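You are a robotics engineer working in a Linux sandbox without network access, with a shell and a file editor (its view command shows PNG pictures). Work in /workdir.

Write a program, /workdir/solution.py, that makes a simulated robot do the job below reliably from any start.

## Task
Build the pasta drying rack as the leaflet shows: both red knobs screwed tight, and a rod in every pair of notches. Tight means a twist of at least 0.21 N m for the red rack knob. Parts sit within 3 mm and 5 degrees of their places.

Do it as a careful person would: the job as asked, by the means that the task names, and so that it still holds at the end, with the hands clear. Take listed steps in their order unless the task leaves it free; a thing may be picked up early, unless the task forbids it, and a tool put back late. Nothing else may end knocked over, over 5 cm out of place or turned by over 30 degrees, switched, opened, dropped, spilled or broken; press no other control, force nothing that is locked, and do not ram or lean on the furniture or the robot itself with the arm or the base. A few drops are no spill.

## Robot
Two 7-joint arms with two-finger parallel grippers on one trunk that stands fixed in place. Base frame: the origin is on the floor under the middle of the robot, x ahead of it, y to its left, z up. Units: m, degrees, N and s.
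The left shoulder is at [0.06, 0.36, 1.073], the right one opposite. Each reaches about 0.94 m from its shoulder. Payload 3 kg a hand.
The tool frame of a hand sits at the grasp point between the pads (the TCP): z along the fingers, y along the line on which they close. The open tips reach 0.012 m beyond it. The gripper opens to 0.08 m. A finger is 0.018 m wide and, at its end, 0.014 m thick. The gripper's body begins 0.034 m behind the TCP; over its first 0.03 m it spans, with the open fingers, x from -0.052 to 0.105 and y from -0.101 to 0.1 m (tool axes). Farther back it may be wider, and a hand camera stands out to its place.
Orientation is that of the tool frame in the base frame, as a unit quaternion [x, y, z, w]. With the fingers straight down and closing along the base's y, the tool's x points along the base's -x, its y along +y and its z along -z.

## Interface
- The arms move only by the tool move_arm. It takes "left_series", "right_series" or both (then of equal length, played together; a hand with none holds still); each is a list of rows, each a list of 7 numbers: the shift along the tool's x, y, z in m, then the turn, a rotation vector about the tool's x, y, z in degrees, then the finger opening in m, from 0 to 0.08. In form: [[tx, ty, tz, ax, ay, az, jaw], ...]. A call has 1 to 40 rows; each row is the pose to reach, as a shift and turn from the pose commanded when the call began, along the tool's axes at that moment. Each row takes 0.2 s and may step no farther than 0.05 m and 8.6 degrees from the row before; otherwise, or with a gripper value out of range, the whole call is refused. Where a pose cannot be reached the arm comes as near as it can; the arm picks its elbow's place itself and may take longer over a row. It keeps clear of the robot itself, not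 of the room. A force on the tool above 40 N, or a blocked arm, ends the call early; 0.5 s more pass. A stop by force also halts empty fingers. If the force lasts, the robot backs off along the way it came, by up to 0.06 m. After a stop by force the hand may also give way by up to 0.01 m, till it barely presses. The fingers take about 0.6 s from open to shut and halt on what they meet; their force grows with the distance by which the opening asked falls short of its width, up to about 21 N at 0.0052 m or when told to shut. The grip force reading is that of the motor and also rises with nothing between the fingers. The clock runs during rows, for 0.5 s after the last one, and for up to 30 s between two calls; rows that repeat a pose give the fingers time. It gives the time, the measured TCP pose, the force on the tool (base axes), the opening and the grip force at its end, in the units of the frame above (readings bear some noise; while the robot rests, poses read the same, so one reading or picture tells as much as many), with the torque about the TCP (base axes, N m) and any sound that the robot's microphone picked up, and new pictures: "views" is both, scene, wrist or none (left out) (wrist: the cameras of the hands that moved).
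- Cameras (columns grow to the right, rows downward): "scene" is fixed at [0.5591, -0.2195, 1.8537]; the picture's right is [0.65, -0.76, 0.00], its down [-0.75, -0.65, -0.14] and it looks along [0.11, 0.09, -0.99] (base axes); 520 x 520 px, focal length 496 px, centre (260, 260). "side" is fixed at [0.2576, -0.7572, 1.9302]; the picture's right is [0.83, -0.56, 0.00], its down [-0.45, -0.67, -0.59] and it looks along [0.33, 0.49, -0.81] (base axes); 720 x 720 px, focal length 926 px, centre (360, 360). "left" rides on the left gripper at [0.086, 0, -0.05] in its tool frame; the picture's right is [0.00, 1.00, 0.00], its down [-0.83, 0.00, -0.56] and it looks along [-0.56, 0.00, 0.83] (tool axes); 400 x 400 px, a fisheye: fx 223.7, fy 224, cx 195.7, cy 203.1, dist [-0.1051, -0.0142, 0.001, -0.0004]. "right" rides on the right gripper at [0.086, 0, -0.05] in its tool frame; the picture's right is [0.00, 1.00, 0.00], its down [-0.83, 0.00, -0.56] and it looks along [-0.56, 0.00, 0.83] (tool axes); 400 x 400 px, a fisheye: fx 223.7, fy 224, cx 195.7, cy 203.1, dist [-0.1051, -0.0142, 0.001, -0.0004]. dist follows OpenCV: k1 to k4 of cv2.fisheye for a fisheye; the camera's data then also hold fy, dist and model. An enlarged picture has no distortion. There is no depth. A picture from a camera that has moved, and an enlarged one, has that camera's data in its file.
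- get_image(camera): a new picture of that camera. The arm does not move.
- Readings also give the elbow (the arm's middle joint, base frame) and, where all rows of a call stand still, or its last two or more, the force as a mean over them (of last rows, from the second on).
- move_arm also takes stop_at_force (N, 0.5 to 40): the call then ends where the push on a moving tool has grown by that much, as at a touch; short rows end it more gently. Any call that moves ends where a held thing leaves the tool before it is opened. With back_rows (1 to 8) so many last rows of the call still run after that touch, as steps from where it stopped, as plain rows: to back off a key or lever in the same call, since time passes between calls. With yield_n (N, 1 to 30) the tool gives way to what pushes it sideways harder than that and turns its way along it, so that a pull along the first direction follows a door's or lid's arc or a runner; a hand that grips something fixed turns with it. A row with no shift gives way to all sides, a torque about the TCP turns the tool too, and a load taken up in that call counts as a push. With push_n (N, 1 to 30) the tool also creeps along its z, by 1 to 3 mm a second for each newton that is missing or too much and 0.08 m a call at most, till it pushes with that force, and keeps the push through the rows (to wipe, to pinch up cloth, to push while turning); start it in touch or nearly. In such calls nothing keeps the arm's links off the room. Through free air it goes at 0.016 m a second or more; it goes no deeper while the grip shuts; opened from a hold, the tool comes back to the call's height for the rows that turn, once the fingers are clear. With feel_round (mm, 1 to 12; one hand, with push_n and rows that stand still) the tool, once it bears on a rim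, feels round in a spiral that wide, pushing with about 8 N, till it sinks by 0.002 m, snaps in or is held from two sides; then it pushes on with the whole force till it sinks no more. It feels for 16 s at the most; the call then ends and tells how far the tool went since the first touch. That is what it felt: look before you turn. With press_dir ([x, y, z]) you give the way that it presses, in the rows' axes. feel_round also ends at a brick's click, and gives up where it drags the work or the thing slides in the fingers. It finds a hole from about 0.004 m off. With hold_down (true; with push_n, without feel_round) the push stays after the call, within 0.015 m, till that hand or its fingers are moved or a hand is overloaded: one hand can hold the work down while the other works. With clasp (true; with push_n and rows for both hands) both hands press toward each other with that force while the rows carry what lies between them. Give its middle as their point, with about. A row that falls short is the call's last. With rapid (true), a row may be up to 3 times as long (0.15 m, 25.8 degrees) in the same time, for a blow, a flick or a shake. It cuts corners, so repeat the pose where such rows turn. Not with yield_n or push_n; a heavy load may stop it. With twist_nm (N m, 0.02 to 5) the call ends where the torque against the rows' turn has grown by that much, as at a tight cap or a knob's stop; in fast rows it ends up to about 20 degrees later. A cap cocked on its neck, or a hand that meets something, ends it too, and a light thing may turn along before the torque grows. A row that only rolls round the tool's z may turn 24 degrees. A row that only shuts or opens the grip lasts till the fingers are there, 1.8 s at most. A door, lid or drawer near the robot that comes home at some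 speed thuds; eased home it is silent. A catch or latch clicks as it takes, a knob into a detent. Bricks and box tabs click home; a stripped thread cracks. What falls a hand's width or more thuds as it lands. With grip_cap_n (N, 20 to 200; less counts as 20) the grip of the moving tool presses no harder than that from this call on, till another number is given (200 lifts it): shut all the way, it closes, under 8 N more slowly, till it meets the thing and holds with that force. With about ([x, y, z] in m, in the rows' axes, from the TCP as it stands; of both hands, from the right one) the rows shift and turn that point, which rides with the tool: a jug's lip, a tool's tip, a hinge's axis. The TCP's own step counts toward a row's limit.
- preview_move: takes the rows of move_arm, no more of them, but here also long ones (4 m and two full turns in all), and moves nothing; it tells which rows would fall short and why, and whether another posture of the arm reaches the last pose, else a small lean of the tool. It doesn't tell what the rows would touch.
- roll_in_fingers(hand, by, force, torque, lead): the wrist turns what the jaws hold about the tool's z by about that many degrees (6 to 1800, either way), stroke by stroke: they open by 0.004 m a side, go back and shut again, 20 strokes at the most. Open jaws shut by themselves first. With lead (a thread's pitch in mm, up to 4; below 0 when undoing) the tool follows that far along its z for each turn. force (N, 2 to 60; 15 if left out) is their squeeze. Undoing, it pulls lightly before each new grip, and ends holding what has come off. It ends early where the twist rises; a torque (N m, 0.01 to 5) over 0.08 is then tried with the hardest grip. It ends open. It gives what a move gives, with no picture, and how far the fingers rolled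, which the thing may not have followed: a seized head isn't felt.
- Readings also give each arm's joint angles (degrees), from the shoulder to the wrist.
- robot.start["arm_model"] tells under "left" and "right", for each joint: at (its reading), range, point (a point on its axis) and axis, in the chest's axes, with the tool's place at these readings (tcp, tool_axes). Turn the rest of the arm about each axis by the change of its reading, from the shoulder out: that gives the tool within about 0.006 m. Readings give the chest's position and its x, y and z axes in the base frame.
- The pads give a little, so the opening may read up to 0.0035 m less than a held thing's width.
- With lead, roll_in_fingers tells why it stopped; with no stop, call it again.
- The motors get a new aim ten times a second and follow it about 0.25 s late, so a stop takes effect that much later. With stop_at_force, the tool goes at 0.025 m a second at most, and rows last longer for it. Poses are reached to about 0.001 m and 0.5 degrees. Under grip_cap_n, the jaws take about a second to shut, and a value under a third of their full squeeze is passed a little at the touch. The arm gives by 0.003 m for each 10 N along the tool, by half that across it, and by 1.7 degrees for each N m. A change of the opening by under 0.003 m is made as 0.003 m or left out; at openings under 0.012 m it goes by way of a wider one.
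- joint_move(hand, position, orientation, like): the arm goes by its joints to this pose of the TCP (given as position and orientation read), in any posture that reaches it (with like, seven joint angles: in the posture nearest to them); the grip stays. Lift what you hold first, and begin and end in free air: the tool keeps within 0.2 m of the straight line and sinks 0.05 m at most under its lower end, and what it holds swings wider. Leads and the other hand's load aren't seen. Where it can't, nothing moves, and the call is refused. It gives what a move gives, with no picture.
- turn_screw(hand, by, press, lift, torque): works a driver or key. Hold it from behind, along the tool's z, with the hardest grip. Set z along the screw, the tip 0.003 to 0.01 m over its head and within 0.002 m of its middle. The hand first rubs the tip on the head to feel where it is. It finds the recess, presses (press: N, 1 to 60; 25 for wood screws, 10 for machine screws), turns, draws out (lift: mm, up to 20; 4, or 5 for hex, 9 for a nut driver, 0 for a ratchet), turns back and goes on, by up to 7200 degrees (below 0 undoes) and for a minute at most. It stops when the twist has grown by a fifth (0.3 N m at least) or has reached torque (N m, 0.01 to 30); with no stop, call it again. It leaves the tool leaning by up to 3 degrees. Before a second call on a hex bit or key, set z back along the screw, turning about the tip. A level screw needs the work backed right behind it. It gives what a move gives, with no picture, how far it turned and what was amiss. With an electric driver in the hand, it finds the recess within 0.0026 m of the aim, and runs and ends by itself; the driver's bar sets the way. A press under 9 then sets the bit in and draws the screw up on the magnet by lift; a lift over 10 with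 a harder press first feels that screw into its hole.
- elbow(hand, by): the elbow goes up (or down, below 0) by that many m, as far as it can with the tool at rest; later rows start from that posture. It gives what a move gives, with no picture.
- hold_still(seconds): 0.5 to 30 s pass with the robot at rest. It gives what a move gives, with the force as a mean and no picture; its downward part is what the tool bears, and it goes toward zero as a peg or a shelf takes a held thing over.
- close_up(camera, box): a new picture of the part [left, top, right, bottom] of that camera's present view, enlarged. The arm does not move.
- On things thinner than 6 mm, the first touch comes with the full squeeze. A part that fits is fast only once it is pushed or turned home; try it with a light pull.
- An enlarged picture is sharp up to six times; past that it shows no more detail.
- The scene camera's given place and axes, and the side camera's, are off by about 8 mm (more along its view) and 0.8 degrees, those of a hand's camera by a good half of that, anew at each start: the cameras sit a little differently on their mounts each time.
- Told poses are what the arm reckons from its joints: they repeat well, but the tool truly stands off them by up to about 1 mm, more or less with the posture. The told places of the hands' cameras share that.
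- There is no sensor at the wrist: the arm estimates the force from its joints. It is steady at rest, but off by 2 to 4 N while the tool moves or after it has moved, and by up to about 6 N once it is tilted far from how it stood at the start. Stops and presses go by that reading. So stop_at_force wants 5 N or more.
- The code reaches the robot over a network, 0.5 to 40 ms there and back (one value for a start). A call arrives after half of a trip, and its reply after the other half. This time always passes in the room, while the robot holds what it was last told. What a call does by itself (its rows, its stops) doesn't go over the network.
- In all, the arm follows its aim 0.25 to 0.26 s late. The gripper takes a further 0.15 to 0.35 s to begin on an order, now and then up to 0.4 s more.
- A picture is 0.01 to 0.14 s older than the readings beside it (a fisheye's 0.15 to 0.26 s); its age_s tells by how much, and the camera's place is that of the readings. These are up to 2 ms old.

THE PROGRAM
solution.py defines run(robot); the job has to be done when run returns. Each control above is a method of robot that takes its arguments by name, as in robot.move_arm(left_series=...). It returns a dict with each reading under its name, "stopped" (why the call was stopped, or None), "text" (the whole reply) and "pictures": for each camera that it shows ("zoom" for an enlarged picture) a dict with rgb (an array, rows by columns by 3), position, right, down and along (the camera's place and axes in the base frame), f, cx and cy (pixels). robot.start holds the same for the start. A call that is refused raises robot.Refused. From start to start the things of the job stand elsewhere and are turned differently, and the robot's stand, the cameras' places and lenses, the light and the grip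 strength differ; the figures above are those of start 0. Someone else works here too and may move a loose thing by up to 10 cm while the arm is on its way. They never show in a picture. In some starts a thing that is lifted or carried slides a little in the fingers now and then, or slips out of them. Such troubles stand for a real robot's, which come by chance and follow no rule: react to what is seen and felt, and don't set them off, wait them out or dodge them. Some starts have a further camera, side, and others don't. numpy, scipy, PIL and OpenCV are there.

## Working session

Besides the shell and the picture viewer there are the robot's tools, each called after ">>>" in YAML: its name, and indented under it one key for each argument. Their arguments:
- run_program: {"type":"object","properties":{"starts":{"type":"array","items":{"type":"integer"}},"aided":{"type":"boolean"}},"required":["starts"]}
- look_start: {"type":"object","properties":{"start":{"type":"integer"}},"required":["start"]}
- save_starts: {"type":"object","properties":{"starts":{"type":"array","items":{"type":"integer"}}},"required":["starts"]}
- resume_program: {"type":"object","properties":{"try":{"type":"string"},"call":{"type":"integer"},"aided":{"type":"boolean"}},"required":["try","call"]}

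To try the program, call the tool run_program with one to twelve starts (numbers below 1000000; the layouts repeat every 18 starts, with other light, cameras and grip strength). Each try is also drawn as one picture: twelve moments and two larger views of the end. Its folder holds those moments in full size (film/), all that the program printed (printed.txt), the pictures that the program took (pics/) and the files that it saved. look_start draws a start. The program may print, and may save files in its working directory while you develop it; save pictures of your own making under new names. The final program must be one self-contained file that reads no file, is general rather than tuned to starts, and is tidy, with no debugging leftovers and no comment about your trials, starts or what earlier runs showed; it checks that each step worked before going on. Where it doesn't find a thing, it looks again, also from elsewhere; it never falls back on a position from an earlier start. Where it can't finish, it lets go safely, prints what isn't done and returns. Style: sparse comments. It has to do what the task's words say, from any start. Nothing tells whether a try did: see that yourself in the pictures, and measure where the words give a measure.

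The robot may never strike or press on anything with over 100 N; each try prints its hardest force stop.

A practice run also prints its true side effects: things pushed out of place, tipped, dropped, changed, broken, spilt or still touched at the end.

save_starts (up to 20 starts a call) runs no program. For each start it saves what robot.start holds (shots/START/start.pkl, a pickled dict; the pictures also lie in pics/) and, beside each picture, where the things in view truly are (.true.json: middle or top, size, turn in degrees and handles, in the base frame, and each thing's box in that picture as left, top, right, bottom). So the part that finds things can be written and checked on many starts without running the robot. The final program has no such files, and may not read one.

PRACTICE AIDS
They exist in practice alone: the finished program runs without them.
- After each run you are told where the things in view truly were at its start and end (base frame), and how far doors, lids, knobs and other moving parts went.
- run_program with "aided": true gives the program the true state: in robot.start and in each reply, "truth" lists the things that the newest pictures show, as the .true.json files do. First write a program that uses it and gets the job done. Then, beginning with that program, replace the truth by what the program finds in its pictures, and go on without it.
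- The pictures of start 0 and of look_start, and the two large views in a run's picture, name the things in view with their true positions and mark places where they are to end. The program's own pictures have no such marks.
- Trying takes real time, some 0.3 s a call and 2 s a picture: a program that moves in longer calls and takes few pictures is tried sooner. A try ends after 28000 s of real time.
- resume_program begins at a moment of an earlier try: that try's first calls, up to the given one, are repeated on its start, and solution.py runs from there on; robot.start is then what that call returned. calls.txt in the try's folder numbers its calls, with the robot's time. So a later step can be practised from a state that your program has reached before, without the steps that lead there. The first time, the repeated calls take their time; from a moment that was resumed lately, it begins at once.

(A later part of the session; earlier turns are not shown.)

```bash
cd /workdir && sed -n 1,20p solution.py; sed -n 225,347p solution.py; sed -n 462,512p solution.py; sed -n 958,997p solution.py; cat dev/tail.py
```

```text
"""Builds the pasta drying rack: base, two uprights, two rails, two knobs, eight rods.

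Poses are 4x4 matrices in the base frame; lengths are in metres, angles in degrees.
"""
import contextlib
import copy
import itertools

import cv2
import numpy as np
from scipy.optimize import least_squares
from scipy.spatial import ConvexHull
from scipy.spatial.transform import Rotation

RANDOM = np.random.default_rng(1)
UP = np.array([0.0, 0.0, 1.0])


class Setback(Exception):
    """A step did not work out; it may be tried again."""
            marks=[strokes(rectangle(x - 0.0076, x + 0.0076, -0.0076, 0.0076, 0)) for x in (-HOLE_X, HOLE_X)])
PEGS = Shape("pegs", None, sharp=[lathe((0.0025, 0), (0.0025, 0.008)) + (x, y, 0) for x, y in BOARD_PEGS])
BOARD = slab("parts board", "dark", 0.135, 0.1, 0.016, 0.01, pieces=[peg.points for peg in PEGS.solids])
TRAY = slab("rod board", "stained", 0.125, 0.125, 0.004, 0.003,
            pieces=[block((-0.125, y - 0.006, 0), (0.125, y + 0.006, 0.0198)) for y in (-RIB_Y, RIB_Y)],
            lines=[strokes(rectangle(x - 0.008, x + 0.008, y - 0.006, y + 0.006, 0.02))
                   for x in 0.03 * np.arange(-3, 4) for y in (-RIB_Y, RIB_Y)])
RAIL = make_rail()
UPRIGHT = Shape("upright", "slim wood",
                rounded=[block((-0.0109, -0.0109, 0.001), (0.0109, 0.0109, RAIL_SEAT_Z - 0.001), 0.001),
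                         lathe((0.003, TENON_Z - 0.002), (0.003, STUD_Z - 0.0015), (0.002, STUD_Z - 0.0005))],
                ends=[block((-0.007, -0.007, FOOT_Z), (0.007, 0.007, 0.004), 0.0007),
                      block((-0.0069, -0.0069, RAIL_SEAT_Z - 0.004), (0.0069, 0.0069, TENON_Z), 0.001)])
KNOB = Shape("knob", "red", turned=True,
             rounded=[lathe((0.011, 0.004), (0.0145, 0.008), (0.0145, 0.018), (0.014, 0.02), (0.0125, 0.0215),
                            (0.0105, 0.022)), lathe((0.011, 0), (0.011, 0.004))],
             lines=[strokes(ring(0.011, 0)), strokes(ring(0.0145, 0.008))], marks=[strokes(ring(0.0034, 0, 12))])
ROD = Shape("rod", "slim wood", turned=True, rounded=[lathe((0.005, -0.108), (0.005, 0.108))], ends=[
    lathe(*[(r, side * z) for r, z in [(0.0062, 0.1055), (0.0075, 0.107), (0.0075, 0.1125), (0.0065, 0.1155),
                                       (0.004, 0.1165)]]) for side in (-1, 1)])
FINGER = Shape("finger", None, sharp=[np.vstack([block((-0.01, 0, -0.008), (0.01, 0.016, 0.013)),
                                                 block((-0.012, 0, -0.04), (0.012, 0.028, -0.02))])])
PADS = Shape("pads", None,
             sharp=[block((-0.009, 0.04, -0.006), (0.009, 0.048, 0.009)) * (1, side, 1) for side in (-1, 1)],
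             marks=[strokes(np.multiply(line, (1, side, 1)), False) for side in (-1, 1) for line in (
                 [(0.009, 0.041, 0.009), (0.009, 0.0495, 0.009), (0.009, 0.0495, -0.006)],
                 [(0.009, 0.0482, -0.006), (-0.009, 0.0482, -0.006), (-0.009, 0.041, -0.006)])])
PALM = Shape("palm", None, sharp=[block((-0.02, -0.1, -0.06), (0.02, 0.1, -0.0335))])


class Part:
    def __init__(self, shape, pose):
        self.shape = shape
        self.put(pose)

    def put(self, pose):
        self.pose, self.middle, self.corners = pose, apply(pose, self.shape.middle), apply(pose, self.shape.corners)
        self.low, self.high = self.corners.min(axis=0), self.corners.max(axis=0)

    @property
    def lowest(self):
        return apply(self.pose, self.shape.points)[:, 2].min()

    @property
    def tilt(self):
        return angle_between(self.pose[:3, 2], UP)

    @property
    def standing(self):
        return self.shape is UPRIGHT and self.tilt < 45

    def hides(self, eye, points):
        back = inverse(self.pose)
        return self.shape.hides(apply(back, eye), apply(back, points))

    def distance(self, points, within=0.1):
        """Distances of points from the part; beyond within they are only rough."""
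        columns = self.pose[:3, :3].T @ points.T - (self.pose[:3, 3] @ self.pose[:3, :3])[:, None]
        distances = np.maximum(self.shape.low[:, None] - columns, columns - self.shape.high[:, None]).max(axis=0)
        near = distances < within
        if near.any():
            distances[near] = self.shape.distance(columns.compress(near, axis=1))
        return distances

    def range_of(self, x, y):
        """How far a spot on the table lies outside this slab."""
        return self.distance(np.array([[x, y, self.pose[2, 3] - 0.002]]))[0]

    def gap(self, things):
        points = apply(self.pose, self.shape.cover)
        return min(thing.distance(points).min() for thing in things)


def resting(shape, attitude, x, y, floor):
    """The part in this attitude with its middle over (x, y), lying on a floor."""
    middle = apply(attitude, shape.middle)
    return Part(shape, shift(x - middle[0], y - middle[1], floor - Part(shape, attitude).lowest) @ attitude)


def level(part):
    """A frame in the middle of a lying bar, with x along it and y horizontal."""
    axis = part.pose[:3, 0 if part.shape is RAIL else 2]
    return flat(*part.middle, heading(axis)) @ turn(y=angle_between(axis, UP) - 90)


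def squared(part):
    """A lying bar as it will sit between the pads, which even out its roll."""
    if part.shape is KNOB or part.standing:
        return part
    frame = level(part)
    roll = heading((inverse(frame) @ part.pose)[1:3, 1])
    excess = roll if part.shape is ROD else wrap(roll, 90)
    return Part(part.shape, frame @ turn(x=-excess) @ inverse(frame) @ part.pose)


def evened(pose):
    """The rotation that sets the steepest axis of a pose upright."""
    axis = pose[:3, np.abs(pose[2, :3]).argmax()]
    axis = axis * np.sign(axis[2])
    return turn(*unit(np.cross(axis, UP)) * angle_between(axis, UP))


class Place:
    """Where a part belongs, in the frame of the rack's base."""

    def __init__(self, shape, offset):
        self.shape, self.offset = shape, offset

    def on(self, base):
        return Part(self.shape, base.pose @ self.offset)

    def beside(self, shape):
        """The place of that shape at the same end of the base."""
        return next(other for other in PLACES if other.shape is shape and other.offset[0, 3] == self.offset[0, 3])


PLACES = [Place(shape, flat(x, 0, z, yaw)) for shape, z, yaw in
          [(UPRIGHT, 0, 0), (RAIL, RAIL_SEAT_Z, 90), (KNOB, KNOB_SEAT_Z, 0)] for x in (-HOLE_X, HOLE_X)]
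PLACES += [Place(ROD, shift(0, y, RAIL_SEAT_Z + ROD_Z) @ turn(y=90)) for y in NOTCH_X]


# ---------------------------------------------------------------- measuring in pictures

    return step


def fit(part, views, spread, frame=None, screens=()):
    """The part as the views show it, and the share of its edges that they bear out.

    spread tells how far it may be off: three shifts and three turns in frame, by default
    the base's axes at the part's middle.
    """
    frame = shift(*part.middle) if frame is None else frame
    spread, moved = np.maximum(spread, [1e-5] * 3 + [1e-3] * 3), np.zeros(6)
    edges = Edges(part, views, 0.001, screens)
    fine = max(0.0007, 2.5 * np.median(edges.pixel))
    reach = 3 * np.percentile(np.linalg.norm(edges.slopes(frame) * spread, axis=1), 85)
    stages = [(search_step, reach / 2.5 ** i) for i in range(5) if reach / 2.5 ** i > fine]
    placed = part
    for step, width in stages + [(settle_step, 1.4 * fine), (settle_step, fine), (settle_step, fine)]:
        edges = Edges(placed, views, width, screens)
        moved = moved + step(edges, edges.slopes(shift(*frame[:3, :3] @ moved[:3]) @ frame), spread, moved)
        placed = Part(part.shape, frame @ twist(moved) @ inverse(frame) @ part.pose)
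    return placed, backing(placed, views, screens)


def backing(part, views, screens=()):
    """The share of a part's edges that the views bear out; a bar's ends have to be borne out too."""
    edges = Edges(part, views, 0.001, screens)
    edges = Edges(part, views, max(0.001, 3 * np.median(edges.pixel)), screens)
    offsets, clear = edges.peaks()
    hits = clear * (np.abs(offsets) < np.maximum(0.0004, edges.pixel))
    if part.shape.ends and edges.marks.sum() > 12:
        return min(hits.mean(), hits[edges.marks].mean() + 0.2)
    return hits.mean()


def best_fit(guesses, views, spread, frame=None, screens=(), enough=1.0):
    """The fit that is borne out best, out of those from several guesses; frame may be a function of the guess."""
    fits = []
    for guess in guesses:
        try:
            fits.append(fit(guess, views, spread, frame(guess) if callable(frame) else frame, screens))
        except Setback:
            fits.append((guess, 0.0))
        if fits[-1][1] >= enough:
            break
    return max(fits, key=lambda found: found[1])


def slid(part):
    """The part, and for a rod or upright the same shifted along its length."""
    slides = (0, 0.012, -0.012, 0.024, -0.024) if part.shape.ends else (0,)
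    return [Part(part.shape, part.pose @ shift(z=slide)) for slide in slides]
            ROD: [turn(x=flip) @ turn(z=spin) for flip in (0, 180) for spin in np.arange(0, 360, 7.5)]}


def holds(part, middle_only=False):
    """Ways to take a part, as (effort, tool pose)."""
    if part.shape is UPRIGHT:
        for spin, lean in itertools.product(range(0, 360, 90), (20, 10, 30, 0, 45)):
            hand = hand_pose((-0.006 * (lean > 40), 0, 0.146), 0, lean)
            yield abs(lean - 20) / 20, squared(part).pose @ turn(z=spin) @ hand
        spots = [] if middle_only or part.standing else [0, -0.03, 0.03, -0.055, 0.055]
        for spin, lean, along, rise in itertools.product((0, 180), (0, -15, -30, -42), spots, (0.004, 0.009, 0.014)):
            yield abs(lean) / 25 + 25 * abs(along) + 100 * rise, level(part) @ hand_pose((along, 0, rise), spin, lean)
    elif part.shape is RAIL:
        frame = level(part)
        top = apply(inverse(frame), part.corners)[:, 2].max()
        spots = [0.0] if middle_only else [0.0, -0.043, 0.043, -0.095, 0.095]
        leans, rises = (8, 0, -12, -25, -38), (-0.001, 0.002, 0.005)
        for spin, lean, along, rise in itertools.product((0, 180), leans, spots, rises):
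            yield (abs(lean - 8) / 25 + 25 * abs(along) + 200 * (rise + 0.001),
                   frame @ hand_pose((along, 0, top + rise), spin, lean))
    elif part.shape is ROD:
        for spin, lean, along, roll in itertools.product((0, 180), (0, -12), (-0.03, 0, 0.035), np.arange(-3, 4) * 7.5):
            yield (abs(lean) / 15 + 20 * (along + 0.03) + abs(roll) / 40,
                   level(part) @ turn(z=spin) @ turn(x=roll) @ hand_pose((along, 0, 0.005), 0, lean))
    else:
        step = 90 if 80 < part.tilt < 100 else 180 if 20 < part.tilt < 160 else 15
        yaws = np.arange(0, 360, step) + (heading(part.pose[:3, 2]) if step > 15 else 0)
        leans = [0] if middle_only else [0, 25, -25, -47]
        for yaw, lean, height in itertools.product(yaws, leans, (0.017, 0.021, 0.025, 0.03)):
            point = [*apply(part.pose, (0, 0, 0.013))[:2], part.lowest + height + 0.0005 * bool(lean)]
            hold = hand_pose(point, yaw, lean)
            if height < 0.03 or abs(hold[:3, 1] @ part.pose[:3, 2]) > 0.9 and not lean:
                yield abs(lean) / 100 + 200 * (height - 0.017), hold


def landing(knob):
    """The effort still to come when a knob is let go in this attitude."""
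    return knob.tilt / 50 if knob.tilt < 25 else 3 if 75 < knob.tilt < 112 else 6 if knob.tilt > 170 else np.inf




# ================================================================ DEV TAIL
import pickle, os, time, sys, traceback, io, inspect
np.set_printoptions(suppress=True, linewidth=200, precision=4)
MM = np.array([1e3, 1e3, 1e3, 1, 1, 1])
SHAPES = {s.name: s for s in (BASE, BOARD, TRAY, RAIL, UPRIGHT, KNOB, ROD, FINGER, PALM, PADS)}
class D:
    n = 0; views = []; log = None; job = None; truth = None; t0 = time.time()
def note(*a):
    print(*a, file=D.log, flush=True)
def caller():
    out = []
    f = sys._getframe(2)
    while f:
        n = f.f_code.co_name
        if not n.startswith(('<', 'dev_')) and n not in ('play', 'move', 'best_fit', 'identify', 'look_at_load', 'advance', 'build', 'run', 'mount'): out.append(n)
        if n in ('run',): break
        f = f.f_back
    return '<'.join(out[:4])
_call = Bench.call
def dev_call(self, name, **a):
    reply = _call(self, name, **a); D.n += 1; D.reply = reply
    if name != 'close_up' and name != 'get_image':
        h = a.get('hand') or ('right' if 'right_series' in a else 'left' if 'left_series' in a else D.hand); D.hand = h
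        arm = self.left if h == 'left' else self.right
        c = arm.coordinates(arm.tool)
        note(D.n, 't%.0f' % reply['clock'], name[:4], h[0].upper(), len(a.get(h + '_series', '')), caller(), {k: v for k, v in a.items() if 'series' not in k and k != 'seconds'} or '',
             c[:3], 'yaw%.1f sl%.0f' % (c[6], slant(arm.tool)), 'F', reply[h + '_contact_force'], 'T', reply[h + '_torque'], 'gap', reply[h + '_finger_gap'], reply[h + '_grasp_force'], 'q', ' '.join('%d' % q for q in reply[h + '_joint angles']))
        for l in reply['text'].split('\n'):
            if l and not l.startswith(('left_', 'right_', 'chest', 'clock', 'left joints', 'right joints', 'stops so', 'truth')): note('   >>', l[:300])
        if reply['stopped']: note('   STOPPED:', reply['stopped'][:200])
    return reply
D.hand = 'left'
Bench.call = dev_call
_look = Arm.look
def dev_look(self, *a, **k):
    v = _look(self, *a, **k); v.number = len(D.views)
    v.entry = dict(tag='%d/%d %s' % (v.number, D.n, caller()), pic=dict(rgb=v.rgb, f=v.f, cx=v.centre[0] + .5, cy=v.centre[1] + .5), tool=v.tool, mount=self.mount, side=self.side,
                   screens=[s.pose for s in v.screens[:2]], parts=[], truth=D.reply.get('truth'), view=v)
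    D.views.append(v.entry); note(D.n, 'LOOK', v.number, caller(), 'f%d' % v.f)
    return v
Arm.look = dev_look
def true_parts(things):
    P = []
    for t in things or []:
        c = np.array(t['centre']); n = t['name']
        if 'rack base' in n: P.append((BASE, c, t))
        if 'upright' in n: P.append((UPRIGHT, c + [0, 0, .00075], t))
        if 'notched rail' in n: P.append((RAIL, c, t))
        if 'knob' in n: P.append((KNOB, c, t))
        if 'drying rod' in n: P.append((ROD, c, t))
        if 'parts board' in n: P.append((BOARD, c, t))
    return P
def versus(part, views):
    T = [(np.linalg.norm(c - part.middle), c, t) for s, c, t in true_parts(views[-1].entry['truth']) if s is part.shape]
    if not T: return ''
    d, c, t = min(T, key=lambda x: x[0])
    return 'err %s true yaw %s tilt %s' % (((part.middle - c) * 1e3).round(1), t['yaw'], t['tilt'])
_fit = fit
def dev_fit(part, views, spread, frame=None, screens=()):
    seen, backed = _fit(part, views, spread, frame, screens)
    who = caller()
    if not who.startswith(('solve_mount', 'sight_planes')):
        F = shift(*part.middle) if frame is None else frame
        note('   FIT', part.shape.name, [v.number for v in views][-3:], who.split('<')[0], '%.2f' % backed, 'mid', seen.middle, 'yaw%.1f tilt%.1f' % (heading(seen.pose[:3, 2 if part.shape is ROD else 0]), seen.tilt),
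             'moved', (untwist(inverse(F) @ seen.pose @ inverse(part.pose) @ F) * MM).round(1), versus(seen, views))
        for v in views: v.entry.setdefault('fits', []).append((part.shape.name, part.pose, seen.pose, backed))
    return seen, backed
fit = dev_fit
class Pick(pickle.Pickler):
    def persistent_id(self, o):
        if isinstance(o, Shape): return ('shape', o.name)
        if isinstance(o, Place): return ('place', PLACES.index(o))
        if o is D.robot: return ('robot', 0)
        if isinstance(o, Part): return None
        if isinstance(o, Job): return ('job', 0)
class Unpick(pickle.Unpickler):
    def persistent_load(self, p): return SHAPES[p[1]] if p[0] == 'shape' else PLACES[p[1]] if p[0] == 'place' else D.robot if p[0] == 'robot' else D.job
def plain(o):
    if isinstance(o, Part): return ('Part', o.shape.name, o.pose)
    if isinstance(o, Shape): return ('Shape', o.name)
    if isinstance(o, Place): return ('Place', PLACES.index(o))
    if isinstance(o, Arm): return ('Arm', o.side)
    if isinstance(o, (list, set, tuple)): return (type(o).__name__, [plain(x) for x in o])
    if isinstance(o, dict): return ('dict', [(plain(k), plain(v)) for k, v in o.items()])
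    if isinstance(o, np.ndarray) and o.size > 1000: return ('raw', np.float16(o))
    return ('raw', o)
def unplain(p):
    k = p[0]
    if k == 'Part': return Part(SHAPES[p[1]], p[2])
    if k == 'Shape': return SHAPES[p[1]]
    if k == 'Place': return PLACES[p[1]]
    if k == 'Arm': return getattr(D.job, p[1])
    if k == 'dict': return {unplain(a): unplain(b) for a, b in p[1]}
    if k == 'raw': return np.float32(p[1]) if isinstance(p[1], np.ndarray) and p[1].dtype == np.float16 else p[1]
    return dict(list=list, set=set, tuple=tuple)[k](unplain(x) for x in p[1])
def snapshot(job):
    st = {k: plain(v) for k, v in job.__dict__.items() if k not in ('robot', 'readings', 'arms', 'left', 'right', 'review')}
    arms = {a.side: {k: plain(v) for k, v in a.__dict__.items() if k not in ('bench', 'lens')} | {'lens': ('raw', {k: v for k, v in a.lens.items() if k != 'rgb'})} for a in job.arms}
    os.makedirs('states', exist_ok=True); pickle.dump((D.n, st, arms), open('states/%d.pkl' % D.n, 'wb'))
def restore(robot, path):
    job = D.job = Job.__new__(Job); job.robot, job.readings = robot, robot.start
    job.arms = job.left, job.right = Arm.__new__(Arm), Arm.__new__(Arm)
    D.n, st, arms = pickle.load(open(path, 'rb'))
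    for a, side in zip(job.arms, ('left', 'right')):
        a.bench = job; a.__dict__.update({k: unplain(v) for k, v in arms[side].items()})
    job.__dict__.update({k: unplain(v) for k, v in st.items()})
    for a in job.arms:
        if a.reading('grasp_force') > 10: a.opening = 0
    job.call('hold_still', seconds=0.5)
    return job
def dev_wrap(name):
    inner = getattr(Job, name)
    def dev_step(self, *a, **k):
        if name in ('advance', 'review'): snapshot(self)
        note('==', name, 'call', D.n, 'real %d' % (time.time() - D.t0), [x.shape.name + str(x.middle) if isinstance(x, Part) else 'place%d' % PLACES.index(x) for x in a if isinstance(x, (Part, Place))])
        try: r = inner(self, *a, **k)
        except Setback as e: note('== SETBACK in', name, e); raise
        if name == 'review':
            note('   table %.4f' % self.table)
            for t in self.things(): note('   THING', t.shape.name, t.middle, 'yaw%.1f tilt%.1f' % (heading(t.pose[:3, 2 if t.shape is ROD else 0]), t.tilt))
        return r
    setattr(Job, name, dev_step)
for _name in 'advance review mount set_aside tip roll slide tow square tighten let_go inspect_rack screw'.split():
    if hasattr(Job, _name): dev_wrap(_name)
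class Halt(BaseException): pass
_print = print
def print(*a, **k):
    if 'file' not in k:
        _print('[%d]' % D.n, *a); _print('PRINT', *a, file=D.log, flush=True)
        if str(a[0]).startswith('setback'):
            D.setbacks = getattr(D, 'setbacks', 0) + 1
            if D.setbacks > MAX_SETBACKS: raise Halt
    else: _print(*a, **k)
MAX_SETBACKS, RESUME, main = 99, None, None
_run = run
def run(robot):
    global Job
    D.log, D.robot = open('log.txt', 'w'), robot
    try:
        if FRESH:
            import types
            job = D.job = Job(types.SimpleNamespace(start=pickle.load(open('/workdir/shots/%d/start.pkl' % FRESH, 'rb'))))
            job.robot, job.readings = robot, robot.start
        else: job = D.job = restore(robot, RESUME) if RESUME else Job(robot)
        if main: main(job)
        else:
            if RESUME:
                review = job.review
                def once(): job.review = review
                if job.calibrated and not os.environ.get('X') and SKIP_REVIEW: job.review = once
            cls = Job; Job = lambda robot: job
            try: _run(robot)
            finally: Job = cls
    except Halt: _print('halted')
    except Exception: traceback.print_exc(limit=-4, file=sys.stdout)
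    finally:
        for e in D.views:
            v = e.pop('view'); e['mount'] = inverse(v.tool) @ v.camera
        pickle.dump(D.views, open('log.pkl', 'wb'))
        _print('calls', D.n, 'views', len(D.views), 'real %d' % (time.time() - D.t0))
SKIP_REVIEW = True; FRESH = None
```

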